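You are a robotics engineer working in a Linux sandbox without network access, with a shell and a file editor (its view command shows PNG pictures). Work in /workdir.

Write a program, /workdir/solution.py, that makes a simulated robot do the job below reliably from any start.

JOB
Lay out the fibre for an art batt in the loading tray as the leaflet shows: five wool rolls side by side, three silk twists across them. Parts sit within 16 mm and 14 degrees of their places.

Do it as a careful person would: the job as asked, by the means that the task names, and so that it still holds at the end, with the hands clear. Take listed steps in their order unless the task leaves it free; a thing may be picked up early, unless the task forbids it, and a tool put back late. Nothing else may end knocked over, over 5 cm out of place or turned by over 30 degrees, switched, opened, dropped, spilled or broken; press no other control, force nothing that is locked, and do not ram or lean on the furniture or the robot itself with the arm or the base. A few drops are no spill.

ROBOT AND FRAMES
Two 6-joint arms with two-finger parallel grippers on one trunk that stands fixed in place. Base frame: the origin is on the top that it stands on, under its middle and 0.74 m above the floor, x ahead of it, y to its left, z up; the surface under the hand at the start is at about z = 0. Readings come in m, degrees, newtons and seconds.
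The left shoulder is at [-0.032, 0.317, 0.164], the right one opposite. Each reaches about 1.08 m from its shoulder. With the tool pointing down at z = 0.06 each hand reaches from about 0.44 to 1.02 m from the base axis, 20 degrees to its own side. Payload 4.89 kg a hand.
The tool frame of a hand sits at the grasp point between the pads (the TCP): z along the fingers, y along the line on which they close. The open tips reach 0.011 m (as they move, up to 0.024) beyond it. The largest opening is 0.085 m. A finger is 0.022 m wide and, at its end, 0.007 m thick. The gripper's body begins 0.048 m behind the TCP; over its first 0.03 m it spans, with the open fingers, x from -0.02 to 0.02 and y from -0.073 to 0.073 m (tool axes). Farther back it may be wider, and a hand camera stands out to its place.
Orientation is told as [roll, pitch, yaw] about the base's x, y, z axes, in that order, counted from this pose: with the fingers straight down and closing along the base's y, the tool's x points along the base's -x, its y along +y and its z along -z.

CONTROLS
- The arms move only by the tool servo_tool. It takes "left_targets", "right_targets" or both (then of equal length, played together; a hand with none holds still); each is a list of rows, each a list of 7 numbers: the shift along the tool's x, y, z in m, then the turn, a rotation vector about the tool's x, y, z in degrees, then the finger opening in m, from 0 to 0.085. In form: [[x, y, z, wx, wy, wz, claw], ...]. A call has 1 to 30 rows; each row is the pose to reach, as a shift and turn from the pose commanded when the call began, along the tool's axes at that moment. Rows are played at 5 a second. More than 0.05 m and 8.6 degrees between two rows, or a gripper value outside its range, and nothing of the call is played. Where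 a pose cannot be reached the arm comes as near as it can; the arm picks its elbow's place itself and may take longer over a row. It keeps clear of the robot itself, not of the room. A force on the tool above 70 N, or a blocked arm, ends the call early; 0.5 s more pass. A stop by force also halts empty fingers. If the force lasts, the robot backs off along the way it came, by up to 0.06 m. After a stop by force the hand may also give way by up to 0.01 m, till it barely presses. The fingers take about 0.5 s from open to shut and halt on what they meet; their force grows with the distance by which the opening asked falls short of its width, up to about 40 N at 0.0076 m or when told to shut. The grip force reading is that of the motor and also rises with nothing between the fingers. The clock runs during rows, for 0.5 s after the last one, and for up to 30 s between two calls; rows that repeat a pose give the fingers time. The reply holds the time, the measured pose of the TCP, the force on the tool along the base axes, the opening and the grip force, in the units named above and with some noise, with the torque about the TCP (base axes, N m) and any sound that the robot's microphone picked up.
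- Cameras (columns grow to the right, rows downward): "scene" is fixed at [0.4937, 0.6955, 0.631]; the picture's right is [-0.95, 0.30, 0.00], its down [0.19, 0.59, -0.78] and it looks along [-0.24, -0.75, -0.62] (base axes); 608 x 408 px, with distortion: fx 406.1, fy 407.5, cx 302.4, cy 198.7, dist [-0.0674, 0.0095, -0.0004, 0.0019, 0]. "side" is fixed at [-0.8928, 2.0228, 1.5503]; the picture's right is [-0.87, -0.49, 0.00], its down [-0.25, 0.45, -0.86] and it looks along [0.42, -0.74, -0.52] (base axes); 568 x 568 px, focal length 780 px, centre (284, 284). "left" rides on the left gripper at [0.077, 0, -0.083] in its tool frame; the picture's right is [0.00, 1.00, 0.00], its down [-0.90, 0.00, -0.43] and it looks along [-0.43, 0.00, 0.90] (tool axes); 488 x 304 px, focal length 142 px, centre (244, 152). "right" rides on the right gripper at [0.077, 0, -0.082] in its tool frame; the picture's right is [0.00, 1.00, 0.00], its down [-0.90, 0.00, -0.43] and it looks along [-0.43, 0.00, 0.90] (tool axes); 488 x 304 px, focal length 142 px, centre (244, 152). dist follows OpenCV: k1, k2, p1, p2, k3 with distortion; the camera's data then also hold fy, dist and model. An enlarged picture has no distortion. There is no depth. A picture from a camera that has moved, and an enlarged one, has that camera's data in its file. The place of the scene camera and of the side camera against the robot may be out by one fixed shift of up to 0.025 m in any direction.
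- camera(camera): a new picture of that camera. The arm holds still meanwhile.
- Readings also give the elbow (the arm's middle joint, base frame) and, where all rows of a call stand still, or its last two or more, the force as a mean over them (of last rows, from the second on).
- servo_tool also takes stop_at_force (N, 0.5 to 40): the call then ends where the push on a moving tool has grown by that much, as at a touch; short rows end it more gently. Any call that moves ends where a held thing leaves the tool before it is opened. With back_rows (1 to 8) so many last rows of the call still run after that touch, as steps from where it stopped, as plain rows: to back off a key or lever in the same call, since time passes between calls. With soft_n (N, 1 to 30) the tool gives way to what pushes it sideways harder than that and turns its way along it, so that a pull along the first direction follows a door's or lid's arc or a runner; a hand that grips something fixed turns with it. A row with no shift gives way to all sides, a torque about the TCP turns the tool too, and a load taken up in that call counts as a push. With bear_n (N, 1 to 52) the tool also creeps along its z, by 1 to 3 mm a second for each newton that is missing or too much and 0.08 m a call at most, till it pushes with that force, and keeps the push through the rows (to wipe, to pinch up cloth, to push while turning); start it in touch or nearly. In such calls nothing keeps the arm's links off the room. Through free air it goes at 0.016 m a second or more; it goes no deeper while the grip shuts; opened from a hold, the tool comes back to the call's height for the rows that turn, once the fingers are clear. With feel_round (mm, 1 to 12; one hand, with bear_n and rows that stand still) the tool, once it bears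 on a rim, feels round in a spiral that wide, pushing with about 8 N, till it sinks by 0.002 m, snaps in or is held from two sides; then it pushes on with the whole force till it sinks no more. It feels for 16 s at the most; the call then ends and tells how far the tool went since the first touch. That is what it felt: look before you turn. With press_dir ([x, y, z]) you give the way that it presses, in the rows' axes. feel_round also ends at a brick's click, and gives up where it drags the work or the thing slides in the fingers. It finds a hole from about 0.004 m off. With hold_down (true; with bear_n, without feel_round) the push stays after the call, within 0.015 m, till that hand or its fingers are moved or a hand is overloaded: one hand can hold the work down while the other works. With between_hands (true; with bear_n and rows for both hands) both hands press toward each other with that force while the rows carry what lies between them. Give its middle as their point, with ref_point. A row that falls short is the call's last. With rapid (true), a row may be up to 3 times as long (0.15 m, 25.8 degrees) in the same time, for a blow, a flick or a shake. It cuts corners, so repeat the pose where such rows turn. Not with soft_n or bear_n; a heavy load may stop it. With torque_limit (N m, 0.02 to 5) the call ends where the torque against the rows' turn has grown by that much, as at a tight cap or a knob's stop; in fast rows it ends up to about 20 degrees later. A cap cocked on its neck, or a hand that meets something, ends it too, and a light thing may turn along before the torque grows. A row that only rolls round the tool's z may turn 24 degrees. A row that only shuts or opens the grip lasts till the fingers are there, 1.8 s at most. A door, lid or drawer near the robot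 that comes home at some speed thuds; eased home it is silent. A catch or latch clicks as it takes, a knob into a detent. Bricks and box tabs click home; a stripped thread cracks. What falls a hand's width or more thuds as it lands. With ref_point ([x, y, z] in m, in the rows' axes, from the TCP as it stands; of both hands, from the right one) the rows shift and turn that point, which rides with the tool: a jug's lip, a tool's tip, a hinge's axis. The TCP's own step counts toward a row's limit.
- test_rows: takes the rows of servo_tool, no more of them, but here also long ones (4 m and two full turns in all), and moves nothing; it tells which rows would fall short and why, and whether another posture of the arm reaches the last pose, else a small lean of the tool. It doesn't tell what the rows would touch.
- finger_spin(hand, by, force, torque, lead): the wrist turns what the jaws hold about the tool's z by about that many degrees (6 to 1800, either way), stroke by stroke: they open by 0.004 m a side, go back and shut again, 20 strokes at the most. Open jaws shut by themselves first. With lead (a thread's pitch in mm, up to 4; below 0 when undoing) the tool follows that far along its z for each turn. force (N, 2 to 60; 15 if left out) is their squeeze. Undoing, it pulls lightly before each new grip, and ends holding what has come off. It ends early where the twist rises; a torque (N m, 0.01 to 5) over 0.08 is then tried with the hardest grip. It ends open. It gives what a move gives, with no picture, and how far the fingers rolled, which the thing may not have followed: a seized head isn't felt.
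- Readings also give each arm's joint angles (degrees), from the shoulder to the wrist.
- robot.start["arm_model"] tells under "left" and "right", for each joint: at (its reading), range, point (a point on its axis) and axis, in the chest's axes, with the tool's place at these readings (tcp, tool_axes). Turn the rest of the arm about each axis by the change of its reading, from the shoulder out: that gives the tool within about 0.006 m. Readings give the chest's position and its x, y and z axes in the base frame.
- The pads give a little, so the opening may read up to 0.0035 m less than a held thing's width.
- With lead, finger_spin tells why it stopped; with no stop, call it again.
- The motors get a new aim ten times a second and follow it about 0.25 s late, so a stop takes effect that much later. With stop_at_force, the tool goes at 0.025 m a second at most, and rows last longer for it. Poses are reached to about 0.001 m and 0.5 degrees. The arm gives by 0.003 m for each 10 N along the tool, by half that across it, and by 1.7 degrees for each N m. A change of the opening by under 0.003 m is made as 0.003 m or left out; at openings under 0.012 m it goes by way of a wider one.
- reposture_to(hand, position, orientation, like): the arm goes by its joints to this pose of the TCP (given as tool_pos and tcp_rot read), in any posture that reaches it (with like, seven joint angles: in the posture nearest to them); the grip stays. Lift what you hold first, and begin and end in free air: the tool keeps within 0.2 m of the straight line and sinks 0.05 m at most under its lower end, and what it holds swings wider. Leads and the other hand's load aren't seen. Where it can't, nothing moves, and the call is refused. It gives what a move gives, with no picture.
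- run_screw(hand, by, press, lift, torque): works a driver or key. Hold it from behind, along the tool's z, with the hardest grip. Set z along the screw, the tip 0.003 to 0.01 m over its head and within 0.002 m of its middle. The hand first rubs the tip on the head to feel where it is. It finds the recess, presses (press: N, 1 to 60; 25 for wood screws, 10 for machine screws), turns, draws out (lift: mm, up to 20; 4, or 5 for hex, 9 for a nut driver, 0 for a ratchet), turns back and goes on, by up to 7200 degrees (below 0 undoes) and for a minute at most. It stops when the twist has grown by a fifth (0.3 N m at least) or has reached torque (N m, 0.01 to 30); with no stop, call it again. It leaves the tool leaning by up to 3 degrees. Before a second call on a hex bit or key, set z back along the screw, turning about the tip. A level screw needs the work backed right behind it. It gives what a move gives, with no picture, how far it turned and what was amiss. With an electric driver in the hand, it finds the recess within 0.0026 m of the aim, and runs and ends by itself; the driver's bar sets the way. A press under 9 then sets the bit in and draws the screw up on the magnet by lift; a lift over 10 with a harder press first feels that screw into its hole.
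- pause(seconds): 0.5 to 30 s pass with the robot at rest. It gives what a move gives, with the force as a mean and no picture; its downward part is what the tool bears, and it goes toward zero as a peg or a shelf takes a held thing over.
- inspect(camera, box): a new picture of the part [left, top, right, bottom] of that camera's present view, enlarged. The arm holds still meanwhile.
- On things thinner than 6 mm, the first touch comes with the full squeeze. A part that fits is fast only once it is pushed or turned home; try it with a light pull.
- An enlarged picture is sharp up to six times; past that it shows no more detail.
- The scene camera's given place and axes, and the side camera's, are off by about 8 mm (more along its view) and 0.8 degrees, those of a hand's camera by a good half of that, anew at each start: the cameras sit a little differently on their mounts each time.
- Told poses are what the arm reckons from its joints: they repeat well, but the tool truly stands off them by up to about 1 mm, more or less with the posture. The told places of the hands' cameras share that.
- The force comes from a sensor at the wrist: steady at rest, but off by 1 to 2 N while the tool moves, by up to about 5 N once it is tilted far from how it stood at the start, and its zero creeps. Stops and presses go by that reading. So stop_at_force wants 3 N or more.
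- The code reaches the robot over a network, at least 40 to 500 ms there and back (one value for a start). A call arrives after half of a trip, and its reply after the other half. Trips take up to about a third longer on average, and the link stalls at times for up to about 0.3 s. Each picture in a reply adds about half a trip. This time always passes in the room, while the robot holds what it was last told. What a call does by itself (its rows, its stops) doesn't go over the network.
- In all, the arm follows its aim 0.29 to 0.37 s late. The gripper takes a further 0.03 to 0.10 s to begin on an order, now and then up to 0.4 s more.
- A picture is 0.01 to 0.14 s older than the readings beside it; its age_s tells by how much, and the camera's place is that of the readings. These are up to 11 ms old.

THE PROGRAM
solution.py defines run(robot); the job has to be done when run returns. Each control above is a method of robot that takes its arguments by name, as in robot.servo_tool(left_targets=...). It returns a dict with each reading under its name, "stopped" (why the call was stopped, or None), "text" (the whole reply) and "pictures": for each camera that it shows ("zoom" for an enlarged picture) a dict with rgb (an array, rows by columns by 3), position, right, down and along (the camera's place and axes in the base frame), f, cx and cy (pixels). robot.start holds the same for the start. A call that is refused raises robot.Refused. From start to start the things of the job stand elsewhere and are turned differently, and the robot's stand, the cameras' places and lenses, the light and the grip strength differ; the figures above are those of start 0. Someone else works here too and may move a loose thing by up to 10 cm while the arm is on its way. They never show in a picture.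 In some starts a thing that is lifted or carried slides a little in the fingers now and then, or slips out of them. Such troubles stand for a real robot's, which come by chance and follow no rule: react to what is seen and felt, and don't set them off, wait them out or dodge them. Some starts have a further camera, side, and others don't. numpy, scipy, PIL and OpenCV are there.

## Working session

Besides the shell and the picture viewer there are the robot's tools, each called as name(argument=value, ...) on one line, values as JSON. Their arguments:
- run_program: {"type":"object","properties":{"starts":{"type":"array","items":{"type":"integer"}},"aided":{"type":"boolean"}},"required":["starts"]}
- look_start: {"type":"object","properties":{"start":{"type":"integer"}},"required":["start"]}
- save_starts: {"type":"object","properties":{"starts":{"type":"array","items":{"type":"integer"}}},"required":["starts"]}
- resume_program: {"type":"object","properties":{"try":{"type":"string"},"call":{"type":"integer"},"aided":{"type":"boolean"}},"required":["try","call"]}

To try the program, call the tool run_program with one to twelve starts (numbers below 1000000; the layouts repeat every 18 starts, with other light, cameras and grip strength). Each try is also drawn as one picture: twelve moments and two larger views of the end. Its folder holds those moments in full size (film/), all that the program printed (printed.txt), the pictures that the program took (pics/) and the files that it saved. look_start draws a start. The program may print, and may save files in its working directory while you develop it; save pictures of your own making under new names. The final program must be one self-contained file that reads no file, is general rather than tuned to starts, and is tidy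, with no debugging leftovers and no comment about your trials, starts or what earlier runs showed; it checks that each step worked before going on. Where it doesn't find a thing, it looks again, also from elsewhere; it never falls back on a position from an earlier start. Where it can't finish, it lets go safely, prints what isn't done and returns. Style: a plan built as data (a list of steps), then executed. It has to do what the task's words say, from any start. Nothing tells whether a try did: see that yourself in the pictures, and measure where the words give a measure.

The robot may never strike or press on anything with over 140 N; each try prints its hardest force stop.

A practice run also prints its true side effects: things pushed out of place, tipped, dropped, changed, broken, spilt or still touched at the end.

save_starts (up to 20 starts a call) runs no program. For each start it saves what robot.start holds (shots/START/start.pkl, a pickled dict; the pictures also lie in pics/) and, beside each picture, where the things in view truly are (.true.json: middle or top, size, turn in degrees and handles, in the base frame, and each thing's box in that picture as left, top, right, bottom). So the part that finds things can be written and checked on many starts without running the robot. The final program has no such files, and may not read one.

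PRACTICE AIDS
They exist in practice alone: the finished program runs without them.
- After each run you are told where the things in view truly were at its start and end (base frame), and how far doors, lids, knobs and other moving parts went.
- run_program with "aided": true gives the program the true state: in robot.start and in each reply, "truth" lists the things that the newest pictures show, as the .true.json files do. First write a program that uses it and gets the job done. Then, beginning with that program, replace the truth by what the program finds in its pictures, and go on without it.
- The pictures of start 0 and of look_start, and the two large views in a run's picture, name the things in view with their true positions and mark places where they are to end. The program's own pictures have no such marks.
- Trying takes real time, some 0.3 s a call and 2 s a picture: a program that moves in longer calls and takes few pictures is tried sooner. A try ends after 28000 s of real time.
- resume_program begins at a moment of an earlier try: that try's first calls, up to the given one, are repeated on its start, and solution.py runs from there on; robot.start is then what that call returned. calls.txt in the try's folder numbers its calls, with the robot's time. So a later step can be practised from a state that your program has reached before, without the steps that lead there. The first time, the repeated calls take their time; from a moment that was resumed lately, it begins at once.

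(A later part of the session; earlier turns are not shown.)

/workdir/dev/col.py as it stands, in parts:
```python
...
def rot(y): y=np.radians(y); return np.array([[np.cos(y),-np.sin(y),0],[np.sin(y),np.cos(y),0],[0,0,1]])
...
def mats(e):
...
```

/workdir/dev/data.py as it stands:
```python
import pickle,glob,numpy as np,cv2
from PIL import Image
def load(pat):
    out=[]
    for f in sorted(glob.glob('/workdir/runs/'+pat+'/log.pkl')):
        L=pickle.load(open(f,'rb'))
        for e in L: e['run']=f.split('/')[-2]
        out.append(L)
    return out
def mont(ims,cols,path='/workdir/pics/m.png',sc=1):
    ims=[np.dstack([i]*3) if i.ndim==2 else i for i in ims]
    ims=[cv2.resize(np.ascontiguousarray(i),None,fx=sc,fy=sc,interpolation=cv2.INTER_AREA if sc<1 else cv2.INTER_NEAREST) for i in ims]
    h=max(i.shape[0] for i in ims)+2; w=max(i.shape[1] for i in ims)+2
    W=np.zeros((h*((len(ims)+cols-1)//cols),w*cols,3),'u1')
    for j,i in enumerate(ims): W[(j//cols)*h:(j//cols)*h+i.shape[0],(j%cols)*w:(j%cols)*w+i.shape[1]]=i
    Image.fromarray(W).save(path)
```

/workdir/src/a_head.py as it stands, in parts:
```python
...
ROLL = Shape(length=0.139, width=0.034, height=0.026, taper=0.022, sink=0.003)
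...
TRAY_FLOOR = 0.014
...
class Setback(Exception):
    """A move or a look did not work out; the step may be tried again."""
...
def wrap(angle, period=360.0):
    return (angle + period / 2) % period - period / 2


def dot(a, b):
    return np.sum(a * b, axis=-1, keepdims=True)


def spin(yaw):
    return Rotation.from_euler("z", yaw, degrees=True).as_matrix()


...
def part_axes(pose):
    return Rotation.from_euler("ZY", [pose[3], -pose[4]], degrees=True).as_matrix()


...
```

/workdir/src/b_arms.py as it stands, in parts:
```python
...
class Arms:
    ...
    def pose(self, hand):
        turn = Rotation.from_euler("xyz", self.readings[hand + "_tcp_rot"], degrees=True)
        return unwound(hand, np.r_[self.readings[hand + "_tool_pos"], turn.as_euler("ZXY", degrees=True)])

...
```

View /workdir/pics/m.png

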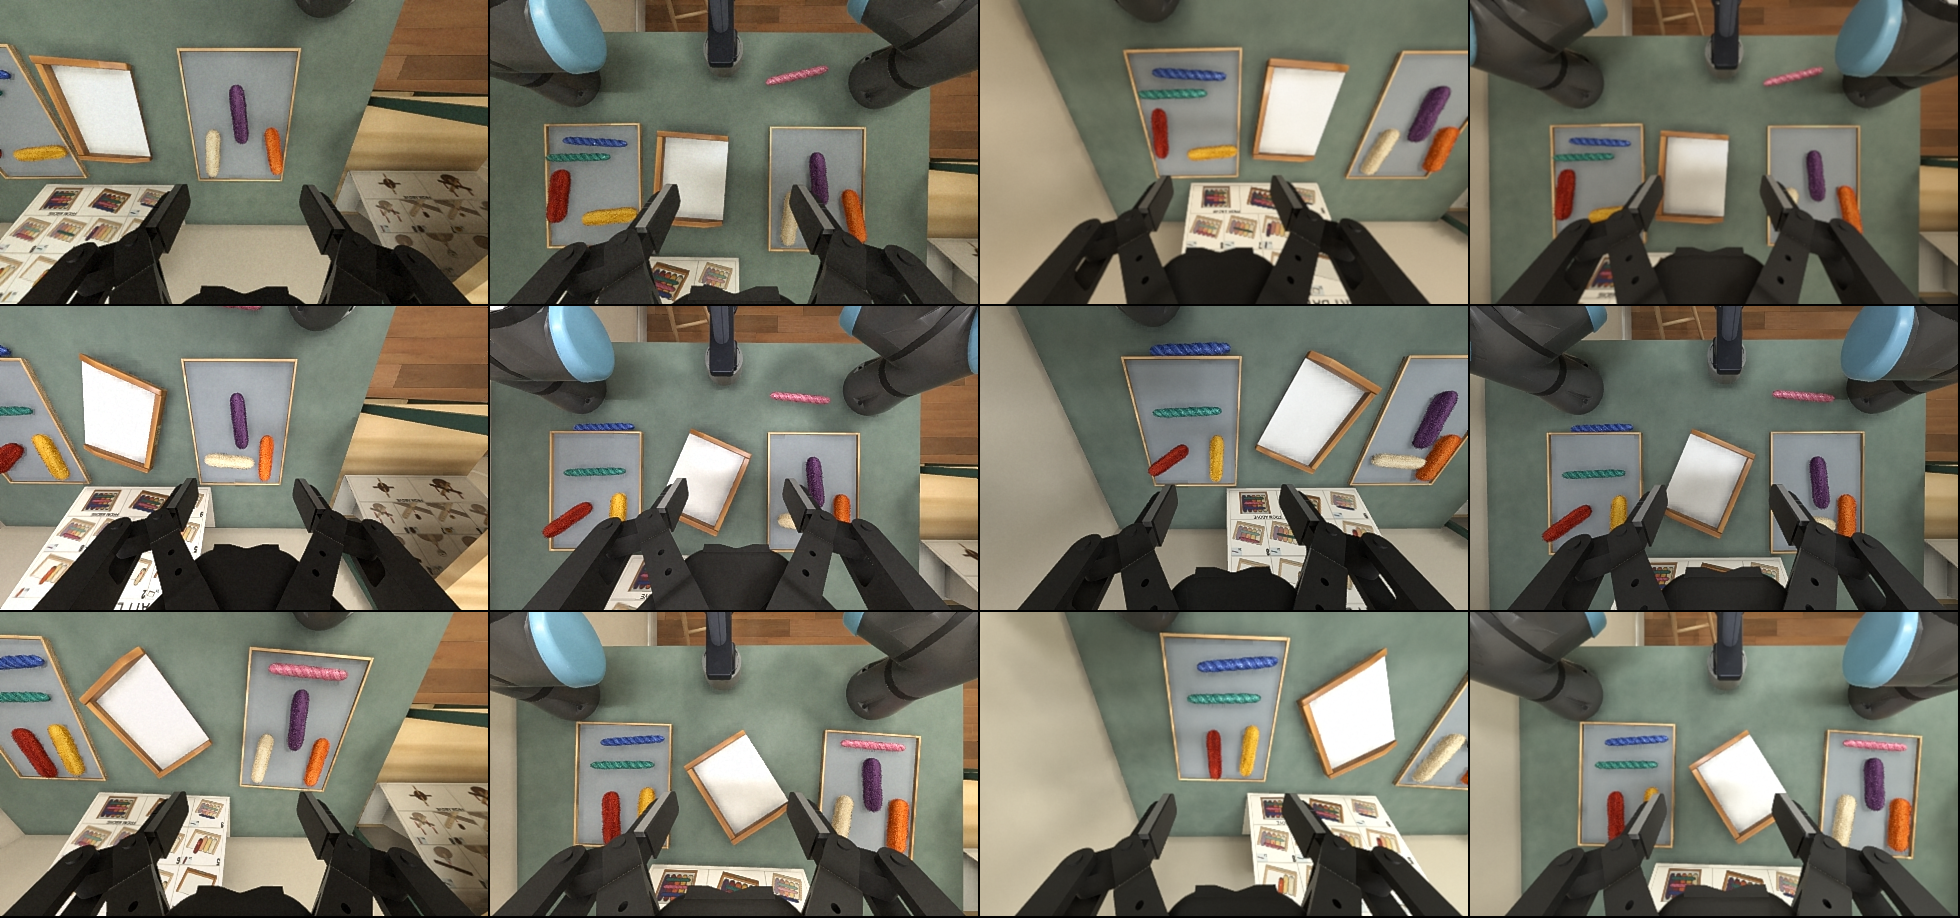

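```bash
cd /workdir/dev && cat > col2.py <<'E'
from col import *
def feat(c):
    L=np.log(np.asarray(c,float)+12); return np.stack([L[...,0]-L[...,1],L[...,2]-L[...,1],L.mean(-1)],-1)
def tablecol(rgb):
    F=feat(cv2.resize(rgb,None,fx=.25,fy=.25,interpolation=cv2.INTER_AREA)).reshape(-1,3)
    g=-(F[:,0]+F[:,1])/2
    m=(g>.06)&(g<.2)&(F[:,0]<-.02)&(F[:,2]>4.2)&(F[:,0]>-.3)
    return np.median(F[m],0),m.mean()
def rimpts(e):
    P=[]
    for k in('first','second'):
        if k in e['truth']:
            t=e['truth'][k]; c=np.r_[t['centre'][:2],.013]; R=rot(t['yaw'])
            P+=[c+R@[s*.1265,b,0] for s in(-1,1) for b in np.linspace(-.16,.16,9)]
    return P
if __name__=='__main__':
  D=load('007_*'); S={}
  for L in D:
    o=[]
    for e in L:
        M=mats(e); t,fr=tablecol(e['pic']['rgb'])
        o.append('%5.2f %5.2f %4.1f'%tuple(t))
        for k,v in M.items():
            if len(v)>5:
                F=feat(v)-t; md=np.median(F,0); S.setdefault(k,[]).append(md)
    print(e['run'][-2:],'|'.join(o[i] for i in (0,1,2,5,6,7)))
  for k,v in S.items():
    v=np.array(v); print('%7s'%k,len(v),*['[%5.2f %5.2f %5.2f]'%tuple(np.percentile(v[:,i],[10,50,90])) for i in range(3)])
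E
python col2.py
python -c "
from data import *
D=load('007_*')
ims=[]
for L in D[3:12:2]:
    for e in L:
        if e['tag'] in('cal1',) or (e['tag']=='cal2' and e['cam']=='left'): ims.append(e['pic']['rgb'])
mont(ims[:12],3)
"
```

```text
18 -0.09 -0.14  4.8|-0.09 -0.14  4.7|-0.09 -0.14  4.8|-0.06 -0.15  4.7|-0.06 -0.15  4.7|-0.07 -0.15  4.8
19 -0.08 -0.09  4.9|-0.08 -0.09  4.8|-0.08 -0.08  4.8|-0.10 -0.09  4.7|-0.10 -0.09  4.7|-0.11 -0.08  4.7
20 -0.08 -0.12  4.9|-0.08 -0.13  4.9|-0.08 -0.12  4.9|-0.10 -0.11  4.9|-0.10 -0.11  4.9|-0.10 -0.11  4.9
21 -0.08 -0.13  4.9|-0.07 -0.13  4.8|-0.07 -0.13  4.7|-0.08 -0.12  4.8|-0.08 -0.12  4.8|-0.08 -0.11  4.8
22 -0.08 -0.16  4.8|-0.08 -0.16  4.7|-0.08 -0.16  4.7|-0.07 -0.15  4.8|-0.07 -0.14  4.8|-0.07 -0.14  4.7
23 -0.07 -0.12  5.0|-0.07 -0.12  4.9|-0.07 -0.12  4.9|-0.04 -0.12  4.9|-0.04 -0.12  4.8|-0.05 -0.12  4.9
24 -0.06 -0.11  4.8|-0.06 -0.12  4.8|-0.06 -0.11  4.8|-0.06 -0.14  4.8|-0.06 -0.14  4.9|-0.07 -0.13  4.8
25 -0.08 -0.17  4.6|-0.08 -0.17  4.6|-0.08 -0.17  4.5|-0.04 -0.19  4.6|-0.04 -0.19  4.7|-0.05 -0.19  4.7
26 -0.08 -0.13  4.9|-0.08 -0.13  4.8|-0.09 -0.13  4.8|-0.08 -0.12  4.7|-0.09 -0.12  4.7|-0.09 -0.12  4.8
27 -0.10 -0.13  4.9|-0.10 -0.12  4.8|-0.10 -0.12  4.8|-0.06 -0.12  4.9|-0.06 -0.12  4.9|-0.06 -0.12  4.9
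28 -0.06 -0.14  4.8|-0.06 -0.14  4.8|-0.06 -0.14  4.7|-0.08 -0.13  4.7|-0.08 -0.13  4.7|-0.08 -0.12  4.7
29 -0.10 -0.10  4.8|-0.10 -0.10  4.8|-0.11 -0.10  4.9|-0.10 -0.10  4.9|-0.10 -0.11  4.9|-0.10 -0.10  4.8
  cream 39 [ 0.14  0.17  0.22] [-0.16 -0.08 -0.05] [ 0.21  0.52  0.62]
 yellow 36 [ 0.33  0.36  0.40] [-1.21 -0.99 -0.88] [-0.22 -0.02  0.15]
 orange 28 [ 0.68  0.77  0.89] [-1.03 -0.83 -0.70] [-0.69 -0.18 -0.05]
 purple 52 [ 0.47  0.50  0.54] [ 0.48  0.52  0.56] [-0.64 -0.43 -0.16]
  white 111 [ 0.08  0.10  0.12] [ 0.05  0.07  0.11] [ 0.53  0.63  0.75]
   wood 113 [ 0.35  0.41  0.44] [-0.35 -0.31 -0.21] [-0.18  0.04  0.23]
  table 119 [-0.01 -0.00  0.01] [-0.01  0.00  0.01] [-0.08  0.02  0.08]
   grey 63 [ 0.05  0.06  0.07] [ 0.09  0.11  0.11] [ 0.12  0.19  0.24]
   teal 44 [-0.60 -0.55 -0.42] [ 0.01  0.02  0.04] [-0.30 -0.19 -0.05]
   pink 30 [ 0.50  0.57  0.61] [ 0.22  0.23  0.25] [ 0.11  0.28  0.37]
   blue 44 [-0.19 -0.15 -0.10] [ 0.54  0.63  0.66] [-0.41 -0.27 -0.12]
    red 23 [ 1.12  1.21  1.25] [-0.28 -0.23 -0.18] [-0.78 -0.68 -0.51]
```

View /workdir/pics/m.png

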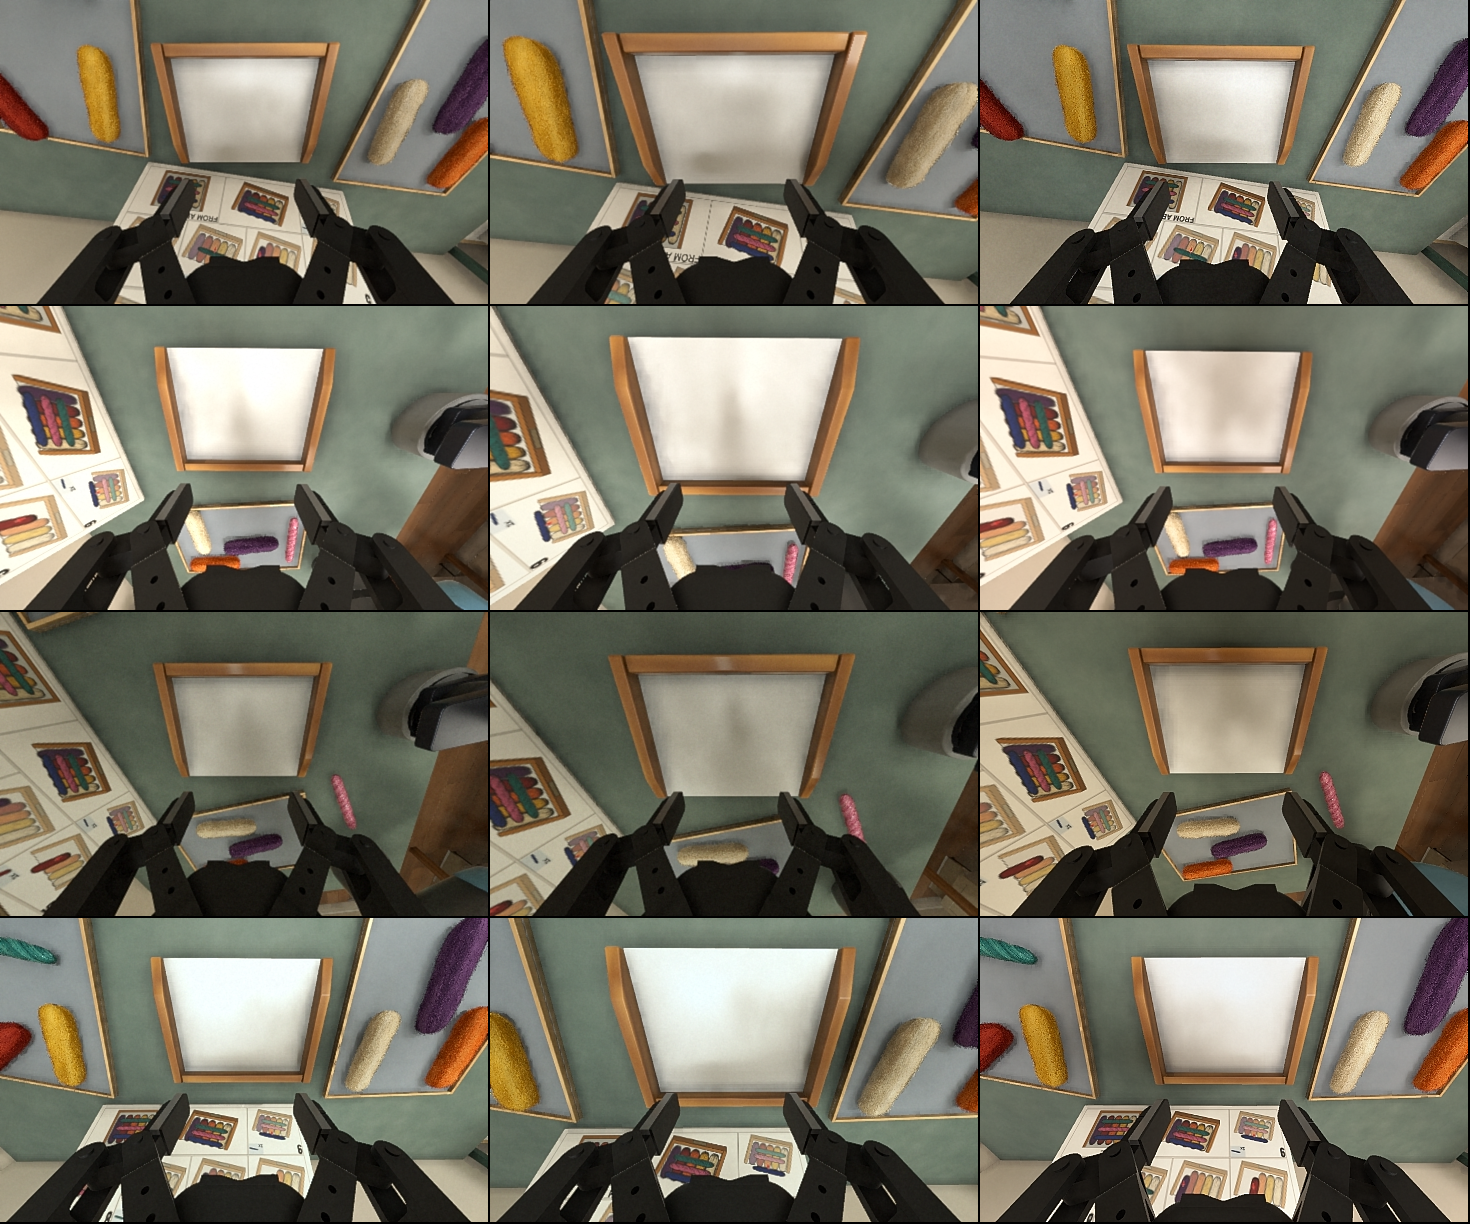

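```bash
cd /workdir && cat > src/c_eyes.py <<'E'
# ----------------------------------------------------------------------------- the pictures

# Colours as logarithms of red / green, blue / green and brightness, each counted from the
# table's in the same picture: the mean and the spread.
MATERIALS = {
    "table": ((0.0, 0.0, -0.05), (0.035, 0.04, 0.25)),
    "grey": ((0.06, 0.10, 0.12), (0.03, 0.035, 0.22)),
    "white": ((0.11, 0.05, 0.55), (0.035, 0.05, 0.2)),
    "wood": ((0.41, -0.31, -0.1), (0.09, 0.1, 0.35)),
    "rim": ((0.26, -0.2, 0.3), (0.05, 0.07, 0.25)),
    "dark": ((0.08, 0.1, -1.2), (0.08, 0.09, 0.35)),
    "cap": ((-0.2, 0.25, 0.4), (0.1, 0.08, 0.3)),
    "cream": ((0.18, -0.1, 0.4), (0.035, 0.05, 0.25)),
    "yellow": ((0.37, -1.0, -0.1), (0.09, 0.22, 0.3)),
    "orange": ((0.78, -0.8, -0.3), (0.13, 0.2, 0.3)),
    "red": ((1.15, -0.22, -0.7), (0.2, 0.15, 0.3)),
    "purple": ((0.5, 0.5, -0.55), (0.13, 0.13, 0.35)),
    "teal": ((-0.5, 0.02, -0.25), (0.2, 0.07, 0.3)),
    "pink": ((0.57, 0.23, 0.15), (0.18, 0.08, 0.3)),
    "blue": ((-0.15, 0.62, -0.3), (0.12, 0.16, 0.3)),
}
CODE = {name: code for code, name in enumerate(MATERIALS)}
UNSEEN = CODE["dark"]
CELL = 0.004
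WHOLE_TABLE = (-0.08, 0.8, -0.8, 0.8)
RIM_HEIGHT = 0.013
# What a part may lie on: the table, a fibre tray, the loading tray, or the rolls in it.
LEVELS = np.array([0.0, 0.006, TRAY_FLOOR, TRAY_FLOOR + ROLL.height])
TRAY_WALLS = [
    np.array([[side * x, y, z] for x in (0.107, 0.121)
              for y, z in ((-0.0925, 0.012), (-0.0925, 0.033), (0.055, 0.033), (0.0925, 0.02), (0.0925, 0.012))])
    for side in (-1, 1)
] + [np.array(list(itertools.product((-0.107, 0.107), (-0.0925, -0.0785), (0.012, 0.029))))]

Match = namedtuple("Match", "score x y yaw")
Fit = namedtuple("Fit", "values share")


def sort_pixels(rgb):
    """The code of each pixel's material."""
    red, green, blue = np.moveaxis(np.log(cv2.GaussianBlur(rgb.astype(np.float32), (0, 0), 0.7) + 12), 2, 0)
    colour = np.stack([red - green, blue - green, (red + green + blue) / 3], axis=2)
    greenness = green - (red + blue) / 2
    table = (abs(greenness - 0.13) < 0.07) & (abs(colour[..., 0] + 0.15) < 0.14) & (colour[..., 2] > 4.1)
    if table.sum() < 500:
        raise Setback("a picture shows nothing of the table")
    colour -= np.median(colour[table], axis=0)
    costs = [np.square((colour - np.float32(mean)) / np.float32(spread)).sum(axis=2) + 2 * np.log(spread).sum()
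             for mean, spread in MATERIALS.values()]
    return np.argmin(costs, axis=0).astype(np.uint8)


def surface(shape):
    """Points on a part's skin, in its own frame."""
    bulge = np.radians([0, 20, 40, 60, 80])
    along = shape.length / 2 - shape.taper * (1 - np.sin(bulge))
    around = np.radians(np.arange(0, 360, 22.5))
    return np.array([[end * x, girth * shape.width / 2 * np.cos(a), girth * shape.height / 2 * np.sin(a)]
                     for end in (-1, 1) for x, girth in zip(along, np.cos(bulge)) for a in around])


class View:
    """A hand camera's picture; "mount" is the shift and turn of the camera from its told place."""

    def __init__(self, picture, mount):
        self.codes = sort_pixels(picture["rgb"])
        self.position = np.array(picture["position"])
        self.axes = np.array([picture[key] for key in ("right", "down", "along")]).T
        self.focal, self.centre = picture["f"], np.array([picture["cx"], picture["cy"]]) - 0.5
        self.mount = mount

    def project(self, points, mount=None):
        """The pixels of points; those behind the camera land far outside the picture."""
        mount = self.mount if mount is None else mount
        local = ((points - self.position) @ self.axes - mount[:3]) @ cv2.Rodrigues(np.radians(mount[3:]))[0]
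        return self.centre + self.focal * local[..., :2] / np.maximum(local[..., 2:], 1e-3)

    def read(self, pixels):
        column, row = np.moveaxis(np.rint(pixels).astype(int), -1, 0)
        inside = (column >= 0) & (column < self.codes.shape[1]) & (row >= 0) & (row < self.codes.shape[0])
        return np.where(inside, self.codes[row * inside, column * inside], UNSEEN)

    def from_above(self, area, height, cell=CELL):
        """A grid of points over the area (x from, to, y from, to) and the material seen at each."""
        x, y = np.meshgrid(np.arange(*area[:2], cell), np.arange(*area[2:], cell), indexing="ij")
        points = np.stack([x, y, np.full_like(x, height)], axis=2)
        return points, self.read(self.project(points))


def around(point, reach):
    return point[0] - reach, point[0] + reach, point[1] - reach, point[1] + reach


def best_match(points, mask, pattern, reach, yaws, allowed=True):
    """Where a pattern, a function of its own x and y that gives (inside, outside), suits the mask best."""
    steps = np.arange(-int(reach / CELL), int(reach / CELL) + 1) * CELL
    grid = np.stack(np.meshgrid(steps, steps, indexing="ij"), axis=2)
    best = Match(0.0, 0.0, 0.0, 0.0)
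    for yaw in yaws if mask.any() else ():
        inside, outside = pattern(*np.moveaxis(grid @ spin(yaw)[:2, :2], 2, 0))
        kernel = np.float32(inside / inside.sum() - outside / outside.sum())
        scores = cv2.filter2D(np.float32(mask), -1, kernel, borderType=cv2.BORDER_CONSTANT) * allowed
        at = np.unravel_index(scores.argmax(), scores.shape)
        best = max(best, Match(float(scores[at]), *points[at][:2], float(yaw)))
    return best


def part_pattern(shape):
    def pattern(x, y):
        beyond = np.hypot(np.maximum(abs(x) - (shape.length - shape.width) / 2, 0), y) - shape.width / 2
        return beyond < -0.002, (beyond > 0.005) & (beyond < 0.016)
    return pattern


def tray_pattern(x, y):
    beyond = np.maximum(abs(x) - 0.114, -0.0855 - y)
    walls = (abs(beyond) < 0.008) & (y < 0.0925)
    near = (abs(beyond) > 0.016) & (abs(beyond) < 0.028) & (y < 0.0925)
    return walls, near | (abs(x) < 0.135) & (abs(y - 0.11) < 0.01)


def leaflet_pattern(x, y):
    sheet = (x > 0) & (x < 0.024) & (abs(y) < 0.205)
    return sheet, (x > -0.02) & (x < 0.016) & (abs(y) < 0.25) & ((x < -0.003) | (abs(y) > 0.225))


def find_edges(view, corners, placed, material, reach):
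    """Searches across the outline of a convex body for the place where its material ends.

    Gives the outline's points in the body's frame, their normals in the picture, the pixels
    found for them, and which of them were found and which were in sight.
    """
    pixels = view.project(placed)
    ring = cv2.convexHull(np.float32(pixels), returnPoints=False)[:, 0]
    ring = np.r_[ring, ring[0]]
    sides = np.diff(pixels[ring], axis=0)
    walked = np.r_[0, np.cumsum(np.linalg.norm(sides, axis=1))]
    stations = np.linspace(0, walked[-1], 80, endpoint=False)
    points, starts = (np.stack([np.interp(stations, walked, column) for column in table[ring].T], axis=1)
                      for table in (corners, placed))
    normals = sides[np.searchsorted(walked, stations, side="right") - 1] @ [[0, -1], [1, 0]]
    normals /= np.linalg.norm(normals, axis=1, keepdims=True)
    scale = view.focal / np.linalg.norm(starts - view.position, axis=1)
    offsets = np.linspace(-1, 1, 41) * np.maximum(scale[:, None] * (reach + 0.004), 5)
    lines = view.project(starts)[:, None] + offsets[..., None] * normals[:, None]
    codes = view.read(lines)
    depth = int(20 * 0.004 / (reach + 0.004))
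    sums = np.cumsum(codes == CODE[material], axis=1)
    drops = (2 * sums[:, depth:-depth] - sums[:, :-2 * depth] - sums[:, 2 * depth:]) / depth
    best = np.argmax(drops - 0.3 * abs(np.linspace(-1, 1, drops.shape[1])), axis=1)
    rows, at = np.arange(len(best)), best + depth
    sighted = codes[rows, at + depth] != UNSEEN
    found = sighted & (drops[rows, best] > 0.55)
    return points, normals, (lines[rows, at] + lines[rows, at + 1]) / 2, found, sighted


def fit_outlines(views, bodies, material, place, start, spread, mount=lambda values: None):
    """Adjusts values, known to within the spread, till place(values, body) lies on the edges seen.

    Also gives the share of the outlines in sight that fits, in the picture where it is least.
    """
    def misses(values, view, edges):
        points, normals, pixels, found = edges[:4]
        return dot(view.project(place(values, points[found]), mount(values)) - pixels[found], normals[found])[:, 0]

    def residuals(values, sightings):
        errors = np.concatenate([misses(values, *sighting) for sighting in sightings])
        return np.r_[0.5 * errors / (1 + (errors / 1.5) ** 2) ** 0.35, (values - start) / spread]

    values = start = np.array(start, float)
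    for reach in (0.016, 0.01, 0.005):
        sightings = []
        for view in views:
            edges = [find_edges(view, body, place(values, body), material, reach) for body in bodies]
            sightings.append((view, [np.concatenate(column) for column in zip(*edges)]))
        values = least_squares(residuals, values, x_scale=spread, args=(sightings,), max_nfev=12).x
    return Fit(values, min(np.sum(abs(misses(values, view, edges)) < 2.5) / max(edges[4].sum(), 40)
                           for view, edges in sightings))


def place_part(pose, points):
    return pose[:3] + points @ part_axes(pose).T


def spot_tray(views, area):
    matches = []
    for view in views:
        points, codes = view.from_above(area, 0.026)
        matches.append((best_match(points, codes == CODE["wood"], tray_pattern, 0.19, range(0, 360, 6)), view))
    match, view = max(matches, key=lambda pair: pair[0].score)
    return fit_tray([view], match[1:]) if match.score > 0.3 else None


def fit_tray(views, guess):
    fit = fit_outlines(views, TRAY_WALLS, "wood", from_tray, guess, np.array([0.02, 0.02, 10]))
    return fit.values if fit.share > 0.35 else None


def fit_mount(views, tray):
    """The tray's pose and the camera's mount that agree with pictures from different sides."""
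    spread = np.array([0.02, 0.02, 10, 0.005, 0.005, 0.005, 0.5, 0.5, 0.5])
    return fit_outlines(views, TRAY_WALLS, "wood", from_tray, np.r_[tray, 0, 0, 0, 0, 0, 0], spread, lambda v: v[3:])
E
cat > dev/t_cal.py <<'E'
import sys,time
from data import *
exec(open('/workdir/src/a_head.py').read()+open('/workdir/src/b_arms.py').read()+open('/workdir/src/c_eyes.py').read())
np.set_printoptions(precision=1,suppress=True,linewidth=200)
PAL=np.array([[60,110,60],[130,130,150],[255,255,255],[150,80,20],[220,170,90],[0,0,0],[140,220,255],[255,240,150],[255,210,0],[255,110,0],[200,0,0],[130,0,160],[0,190,170],[255,120,200],[0,50,255]],'u1')
if __name__=='__main__':
  D=load('007_*'); ims=[]
  for L in D:
    for h in('left','right'):
        m=np.zeros(6); E=[e for e in L if e['cam']==h]; t0=time.time()
        V=[View(e['pic'],m) for e in E]; t1=time.time()
        t=E[-1]['truth']['white']; T=np.r_[t['centre'][:2],t['yaw']]
        er=lambda x: None if x is None else np.r_[(x[:2]-T[:2])*1e3,wrap(x[2]-T[2])]
        tr=spot_tray(V[:2],(0.0,0.7,-.5,.5)); t2=time.time()
        f=fit_mount(V[2:],tr if tr is not None else T); m[:]=f.values[3:]
        print(E[0]['run'][-2:],h[0],er(tr),er(f.values),m*[1e3,1e3,1e3,1,1,1],round(f.share,2),*[er(fit_tray([v],T)) for v in V[2:]],'%.1f %.1f %.1f'%(t1-t0,t2-t1,time.time()-t2))
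        if h=='left' and len(ims)<12 and int(E[0]['run'][-2:])%2: ims+=[PAL[v.codes] for v in (V[0],V[1],V[-1])]
  mont(ims,3)
E
cd dev && python t_cal.py
```

```text
18 l [-1.5 -7.  -0.7] [ 0.2 -1.9  0.2] [ 0.4 -3.2  6.1 -0.3 -0.2 -0.1] 0.29 [ 1.7 -1.8 -0. ] [-1.3 -2.   0.3] [ 0.6 -2.5  0.3] 0.4 0.3 0.1
18 r [-2.2 -1.5 -0.4] [ 0.3 -1.8  0.5] [ 0.6  1.  -4.1  0.  -0.1 -0.1] 0.53 [-0.6 -2.   0.5] [ 0.7 -1.7  0.5] [ 1.2 -1.3  0.7] 0.3 0.3 0.1
19 l [ 0.2  9.8 -0.9] [-0.6  0.2 -0.5] [-1.4  2.7 -5.6  0.2  0.   0.1] 0.44 [ 0.3 -1.4 -0.3] [-1.8  1.8 -0.3] [-1.9 -0.  -0.6] 0.3 0.3 0.1
19 r [0.4 2.  0.1] [0.2 1.4 0.1] [-2.4 -0.1 -0.7 -0.1 -0.1  0. ] 0.78 [ 0.5  1.3 -0. ] [-0.   1.5 -0.1] [-0.1  1.6  0.1] 0.3 0.3 0.1
20 l [-0.9 -3.4  0.2] [ 0.1 -1.3  0.4] [-0.1 -0.3  5.5  0.1 -0.   0. ] 0.61 [ 0.1 -1.4  0.5] [-0.  -0.7  0.2] [ 0.3 -1.1 -0.2] 0.3 0.3 0.1
20 r [0.8 3.2 0.7] [ 0.4 -1.9  0.6] [-2.  -1.3  2.5  0.  -0.1 -0.1] 0.59 [-0.5 -2.4  0.8] [ 1.4 -1.4  0.8] [ 1.6 -0.7  0.6] 0.3 0.3 0.1
21 l [4.1 7.2 0.4] [-0.3 -0.3  0. ] [-0.7  0.5 -2.7  0.3 -0.1 -0. ] 0.66 [-0.4 -0.7  0.2] [ 1.9  0.1 -0.4] [1.7 0.1 0.1] 0.3 0.3 0.1
21 r [ 4.9 -8.1 -0.3] [ 0.7 -1.2 -0.4] [ 2.1 -2.6 -2.1  0.1  0.3  0.1] 0.54 [-0.5  0.6 -0.4] [ 3.7 -1.6 -0.6] [ 3.2 -1.  -0.6] 0.3 0.3 0.1
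22 l [ 0.8 -7.1 -0.2] [ 1.  -2.5 -0.2] [-0.2 -1.7  3.9 -0.2  0.1  0. ] 0.87 [ 0.7 -2.2 -0.4] [ 1.3 -2.8 -0.2] 0.3 0.3 0.1
22 r [-2.1  0.5 -0.5] [-1.1 -1.8 -0.1] [-1.5 -0.4  1.4 -0.1 -0.   0. ] 0.8 [-1.3 -1.8  0.2] [-0.7 -2.  -0.1] [-0.8 -1.4 -0.4] 0.3 0.3 0.1
23 l [-2.2  2.7 -0.5] [ 0.2  1.  -0.3] [ 0.2  0.3 -0.9 -0.2 -0.1 -0.1] 0.72 [ 0.3  1.  -0.2] [-0.   0.9 -0.1] [ 0.4  0.9 -0.2] 0.3 0.3 0.1
23 r [ 6.1 -3.9  0.1] [ 0.5  1.1 -0.2] [ 1.2 -1.4 -2.1  0.1  0.1 -0. ] 0.64 [ 0.4 -0.4 -0.3] [ 0.3  1.2 -0.1] [ 0.8  1.4 -0.2] 0.3 0.3 0.1
24 l [ 8.3  4.8 -0.4] [-0.1  1.9 -0.2] [ 1.   1.4 -5.1  0.4 -0.  -0. ] 0.39 [ 1.   3.1 -0.4] [-1.2 -4.4 -0.1] [-0.5 -4.7 -0.1] 0.3 0.3 0.1
24 r [-0.4 -7.1  0.5] [ 0.3 -0.3  0.4] [ 3.3  1.   0.6 -0.2  0.1  0. ] 0.58 [2.4 0.3 0.5] [-1.6 -0.5  0.3] [-1.3 -0.5  0.4] 0.3 0.3 0.1
25 l [12.6 10.4  0.6] [-0.  -2.5  0.8] [ 2.  -0.9 -5.4  0.1 -0.2 -0.1] 0.3 [-0.3 -2.7  0.9] [3.7 5.3 0.3] [2.6 5.3 0.4] 0.3 0.3 0.1
25 r [0.1 4.  0.3] [-0.6 -1.7  0.7] [-1.1  0.4  2.6 -0.2 -0.4 -0.2] 0.58 [ 1.2 -1.8  0.7] [-2.5 -1.8  0.4] [-1.8 -1.9  0.7] 0.3 0.3 0.1
26 l [-1.9 10.   0.3] [-1.5  0.9 -0. ] [ 1.5  3.6 -4.7  0.3 -0.1 -0.1] 0.37 [-1.9  1.1 -0.1] [-2.   2.1 -0.3] [-1.6  2.8 -0.3] 0.3 0.3 0.1
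26 r [-11.3  -3.7  -0.4] [-1.5 -0.1 -0.5] [ 1.4  3.1 -1.  -0.4  0.1  0. ] 0.59 [-1.4  1.4 -0.7] [-1.4 -2.  -0.7] [-1.5 -1.7 -0.5] 0.4 0.3 0.1
27 l [ 0.4 -3.  -0.1] [0.5 0.4 0. ] [1.3 2.5 1.2 0.2 0.2 0.1] 0.8 [0.7 0.5 0.3] [ 0.1 -0.3  0.1] [ 0.7  0.3 -0.1] 0.3 0.3 0.1
27 r [ 1.2  4.7 -0.1] [ 0.3 -0.5  0.3] [ 0.8 -0.7  5.2 -0.1 -0.4 -0.2] 0.66 [ 0.6 -1.   0.2] [0.1 0.1 0. ] [ 0.5  0.6 -0.1] 0.3 0.3 0.1
28 l [ 5.7  0.5 -1.9] [-0.5 -3.2 -0.3] [ 0.1 -3.  -2.8  0.1 -0.  -0. ] 0.45 [-0.4 -4.2 -0.8] [-0.4  1.7 -0.4] [-0.1  2.4 -0.4] 0.3 0.3 0.1
28 r [ 2.5 -1.1 -1.2] [ 0.1 -1.9 -0.1] [ 0.3  0.2  0.8 -0.  -0.1 -0.1] 0.76 [ 0.3 -2.1 -0.3] [-0.2 -1.9 -0. ] [ 0.3 -1.9 -0.2] 0.3 0.3 0.1
29 l [-1.1 -1.2 -0. ] [ 0.7 -0.3 -0.5] [ 1.   2.8  2.8 -0.2  0.2  0.1] 0.37 [ 1.2  1.3 -0.5] [ 0.9 -1.1 -0.5] [ 0.4 -2.1 -0.7] 0.3 0.3 0.1
29 r [-2.9 -2.1  1.1] [-0.2  0.2  0.3] [-2.7  0.5 -1.3 -0.   0.1  0.1] 0.86 [-0.1  0.3  0.3] [0.1 0.2 0.4] [-0.1  0.2  0.4] 0.3 0.3 0.1
```

View /workdir/pics/m.png

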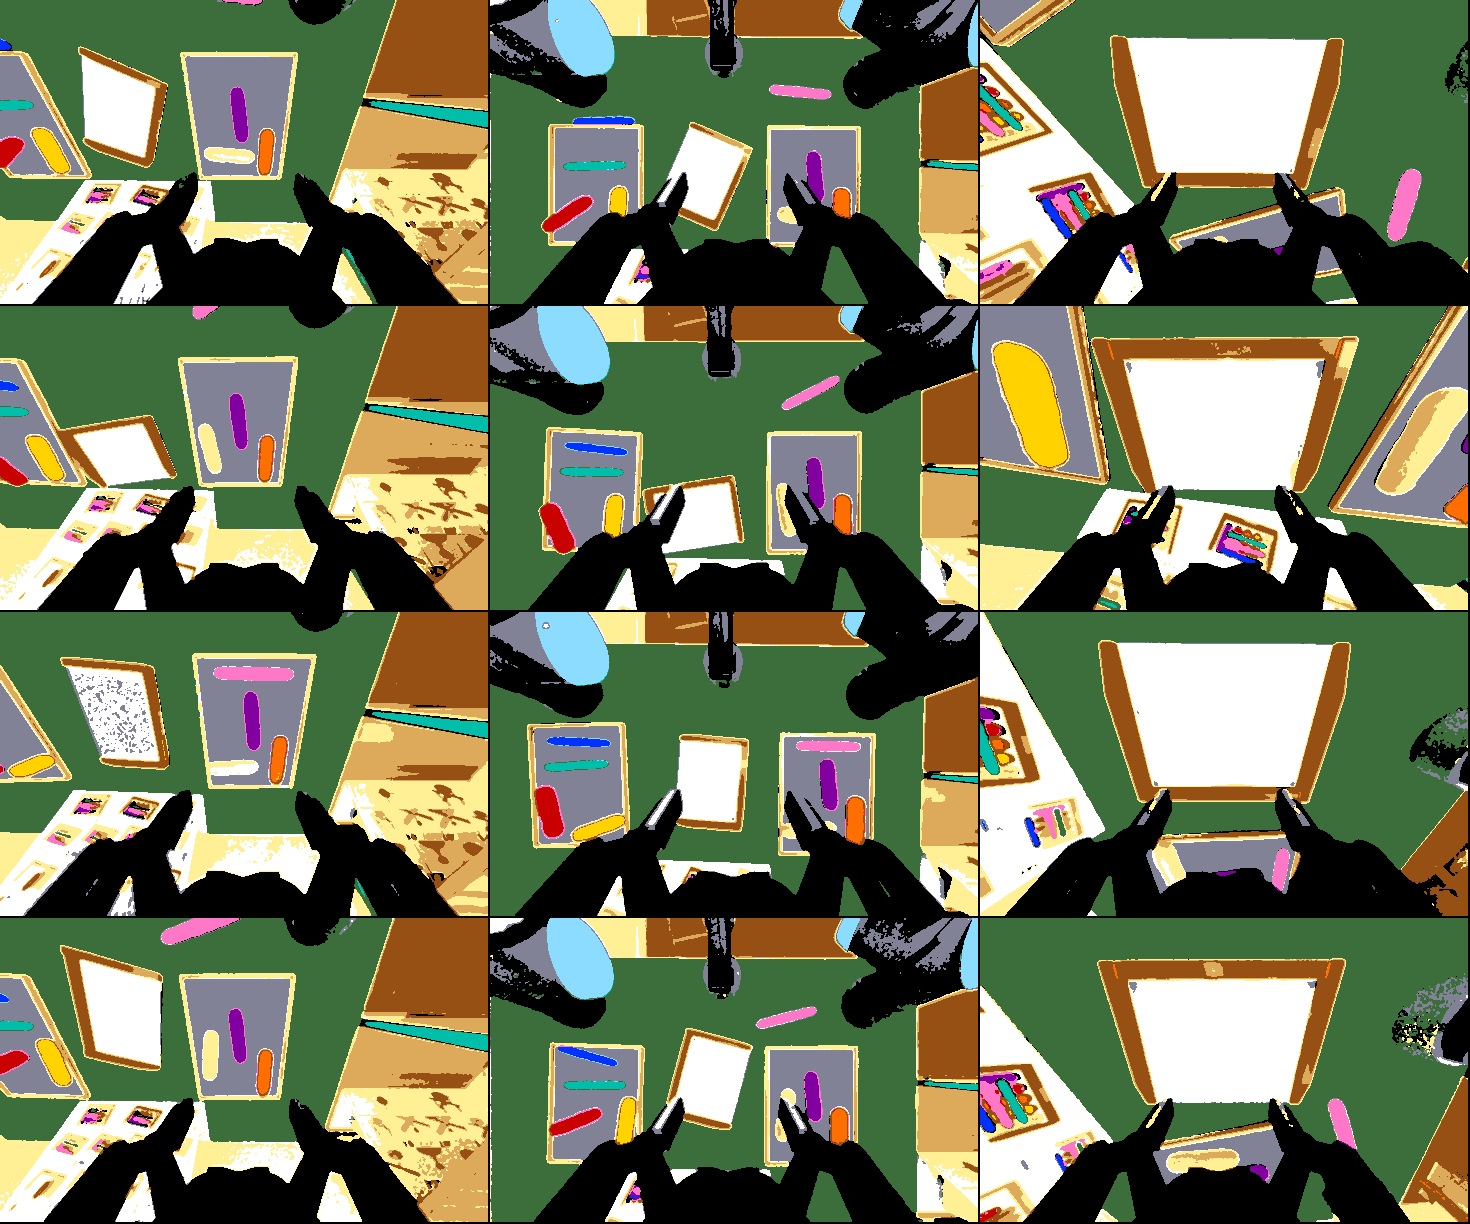

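```bash
cd /workdir && python - <<'E'
import re
s=open('src/c_eyes.py').read()
a=s.index('    def residuals(values, sightings):'); b=s.index('def place_part')
s=s[:a]+'''    values = start = np.array(start, float)
    for reach in (0.016, 0.01, 0.005):
        sightings = []
        for view in views:
            edges = [find_edges(view, body, place(values, body), material, reach) for body in bodies]
            sightings.append((view, [np.concatenate(column) for column in zip(*edges)]))
        for softness in (reach * 400, reach * 300):
            errors = np.array([np.concatenate([misses(values + step, *sighting) for sighting in sightings])
                               for step in np.vstack([0 * start, np.diag(spread) / 100])])
            slopes = (errors[1:] - errors[0]) * 100
            weighted = slopes * 0.25 / (1 + (errors[0] / softness) ** 2)
            pull = weighted @ errors[0] + (values - start) / spread
            values = values - spread * np.linalg.solve(weighted @ slopes.T + np.eye(len(start)), pull)
    return Fit(values, min(np.sum(abs(misses(values, view, edges)) < 2.5) / max(edges[4].sum(), 40)
                           for view, edges in sightings))


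'''+s[b:]
open('src/c_eyes.py','w').write(s)
E
cd dev && python t_cal.py | cut -c1-150
cat > t_ov.py <<'E'
from t_cal import *
def overlay(v,rgb,bodies,place,vals,mat,sc=3):
    im=cv2.resize(rgb,None,fx=sc,fy=sc,interpolation=cv2.INTER_CUBIC)
    for b in bodies:
        pts,n,pix,found,s=find_edges(v,b,place(vals,b),mat,.005)
        for p,q,f in zip(v.project(place(vals,pts)),pix,found):
            cv2.circle(im,tuple(int(x) for x in (p+.5)*sc),1,(0,0,255),-1)
            if f: cv2.circle(im,tuple(int(x) for x in (q+.5)*sc),1,(0,255,0),-1)
    return im
if __name__=='__main__':
  D=load('007_start2[45]'); ims=[]
  for L in D:
    m=np.zeros(6); E=[e for e in L if e['cam']=='left'][2:]; V=[View(e['pic'],m) for e in E]
    t=E[-1]['truth']['white']; T=np.r_[t['centre'][:2],t['yaw']]
    f=fit_mount(V,T); m[:]=f.values[3:]
    ims+=[overlay(v,e['pic']['rgb'],TRAY_WALLS,from_tray,f.values,'wood')[50:620,300:1170] for v,e in zip(V,E)][::2]
  mont(ims,2)
E
python t_ov.py
```

```text
18 l [-1.4 -6.8 -0.6] [ 0.3 -2.   0.2] [ 0.4 -2.8  6.  -0.2 -0.2 -0.1] 0.33 [ 2.  -1.7 -0. ] [-1.4 -2.1  0.2] [-1.6 -2.5  0.3] 0.4 0.3 0.0
18 r [-2.  -1.9  0.3] [ 0.2 -1.8  0.4] [ 1.   0.5 -4.  -0.1 -0.1 -0.1] 0.53 [-1.5 -1.7  0.6] [ 2.2 -1.7  0.5] [ 2.2 -1.5  0.6] 0.3 0.3 0.0
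19 l [-0.   9.8 -0.9] [-0.4 -0.  -0.6] [-2.   2.3 -5.8  0.1  0.1  0.1] 0.46 [ 0.6 -1.3 -0.3] [-1.4  1.3 -0.6] [-1.9  0.1 -0.5] 0.4 0.3 0.0
19 r [-0.2  3.2  0.1] [0.2 1.5 0. ] [-2.2 -0.2 -0.6 -0.1 -0.1  0. ] 0.78 [ 0.7  1.3 -0. ] [-0.1  1.6 -0.1] [-0.2  1.7  0.1] 0.3 0.3 0.0
20 l [-0.6 -4.1  0.2] [ 0.2 -1.2  0.3] [ 0.3 -0.1  5.6  0.2 -0.1 -0. ] 0.62 [ 0.3 -1.5  0.4] [ 0.  -0.6  0.2] [ 0.2 -1.  -0.1] 0.3 0.3 0.0
20 r [0.7 3.2 0.7] [ 0.5 -1.6  0.5] [-2.8 -0.8  3.1  0.2  0.1  0. ] 0.61 [-0.5 -2.2  0.6] [ 1.4 -1.3  0.8] [ 1.5 -0.6  0.6] 0.3 0.3 0.0
21 l [4.1 6.7 0.3] [ 0.2 -0.2 -0.1] [-0.9 -1.6 -2.9 -0.1 -0.  -0. ] 0.71 [-0.  -0.5  0.1] [ 1.3  0.  -0.3] [ 0.9 -0.1 -0.1] 0.3 0.3 0.0
21 r [ 5.  -7.9 -0.3] [ 0.8 -1.  -0.4] [ 2.2 -2.8 -2.   0.1  0.3  0.1] 0.52 [-0.2  0.8 -0.3] [ 3.6 -1.6 -0.6] [ 3.  -1.  -0.5] 0.4 0.3 0.0
22 l [ 0.8 -7.3 -0.2] [ 2.3 -2.9 -0.4] [-0.2 -1.7  3.9 -0.4  0.2  0.1] 0.85 [ 1.7 -2.5 -0.3] [ 2.1 -3.  -0.3] 0.3 0.3 0.0
22 r [-2.   0.6 -0.5] [-1.  -1.8 -0.2] [-1.7 -0.2  1.6 -0.1  0.   0. ] 0.81 [-1.1 -1.8  0. ] [-0.7 -1.9 -0.1] [-0.7 -1.4 -0.4] 0.3 0.3 0.0
23 l [-2.7  2.8 -0.5] [ 0.2  0.9 -0.3] [ 0.1  0.1 -0.5 -0.2 -0.1 -0. ] 0.74 [ 0.3  0.9 -0.3] [ 0.   0.8 -0.2] [ 0.3  0.9 -0.2] 0.3 0.3 0.0
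23 r [ 5.4 -3.  -0. ] [ 0.6  0.6 -0.1] [ 1.1 -2.2 -1.9 -0.   0.1 -0. ] 0.74 [ 0.4 -0.3 -0.3] [ 0.5  0.8 -0.1] [ 0.8  0.9 -0.2] 0.3 0.3 0.0
24 l [ 6.2  4.2 -0.7] [-0.   1.8 -0.3] [ 1.   1.4 -4.8  0.4  0.1  0. ] 0.41 [ 1.2  2.7 -0.2] [-0.4 -4.2 -0.1] [-0.3 -4.5 -0.1] 0.3 0.3 0.0
24 r [-1.5 -6.6  0.3] [ 0.3 -0.4  0.5] [ 3.1  1.3  0.6 -0.2  0.2  0. ] 0.56 [2.5 0.3 0.6] [-1.5 -0.6  0.3] [-1.7 -0.4  0.4] 0.3 0.3 0.0
25 l [11.9  9.5  0.6] [ 0.1 -2.1  0.7] [ 2.3 -1.  -5.6  0.2 -0.2 -0.2] 0.28 [-1.1 -2.7  0.5] [2.8 5.1 0.4] [2.3 4.8 0.4] 0.3 0.3 0.0
25 r [-0.   4.5  0.3] [-0.4 -1.5  0.6] [-1.   0.5  2.6 -0.1 -0.4 -0.2] 0.52 [ 1.4 -1.7  0.5] [-2.7 -1.8  0.5] [-2.9 -1.6  0.5] 0.3 0.3 0.0
26 l [-2.3 10.2 -0.4] [-1.8  1.  -0.1] [ 2.   2.9 -4.8  0.1 -0.2 -0.2] 0.38 [-2.1  1.   0. ] [-1.8  2.1 -0.3] [-1.2  2.4 -0.2] 0.3 0.2 0.0
26 r [-11.4  -3.7  -0.4] [-1.4  0.2 -0.6] [ 1.4  3.  -0.6 -0.4  0.1  0. ] 0.58 [-1.4  1.5 -0.6] [-1.4 -1.9 -0.7] [-1.4 -1.6 -0.6] 0.3 0.2 0.0
27 l [ 0.8 -3.4 -0.2] [0.5 0.2 0. ] [1.4 2.4 1.2 0.1 0.2 0.1] 0.78 [0.9 0.5 0.2] [-0.  -0.5  0.1] [ 0.8  0.1 -0. ] 0.3 0.2 0.0
27 r [ 1.2  4.9 -0.2] [ 0.4 -0.2  0.2] [ 1.  -0.6  5.2 -0.1 -0.4 -0.2] 0.69 [ 0.7 -0.9  0.2] [ 0.1  0.4 -0. ] [ 0.4  0.8 -0.1] 0.3 0.3 0.0
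28 l [ 4.8  0.3 -1.3] [-0.2 -2.7 -0.5] [ 0.2 -2.5 -2.2  0.3 -0.  -0. ] 0.48 [-0.2 -4.  -0.8] [-0.2  1.7 -0.5] [ 0.1  2.4 -0.6] 0.3 0.3 0.0
28 r [ 2.1 -0.9 -1.2] [ 0.3 -2.  -0.2] [ 0.3  0.2  1.1 -0.  -0.2 -0.1] 0.79 [ 0.4 -2.  -0.3] [ 0.  -1.9 -0.1] [ 0.4 -2.  -0.3] 0.3 0.3 0.0
29 l [-1.2 -0.9 -0.1] [ 1.  -0.1 -0.4] [ 1.   3.   3.3 -0.2  0.1  0. ] 0.35 [ 1.   1.1 -0.3] [ 1.4 -0.9 -0.6] [ 1.  -1.5 -0.5] 0.3 0.3 0.0
29 r [-3.2 -1.4  0.9] [-0.2  0.3  0.2] [-2.9  0.5 -0.9 -0.   0.2  0.1] 0.86 [-0.1  0.2  0.3] [-0.1  0.3  0.2] [-0.3  0.4  0.4] 0.3 0.3 0.0
```

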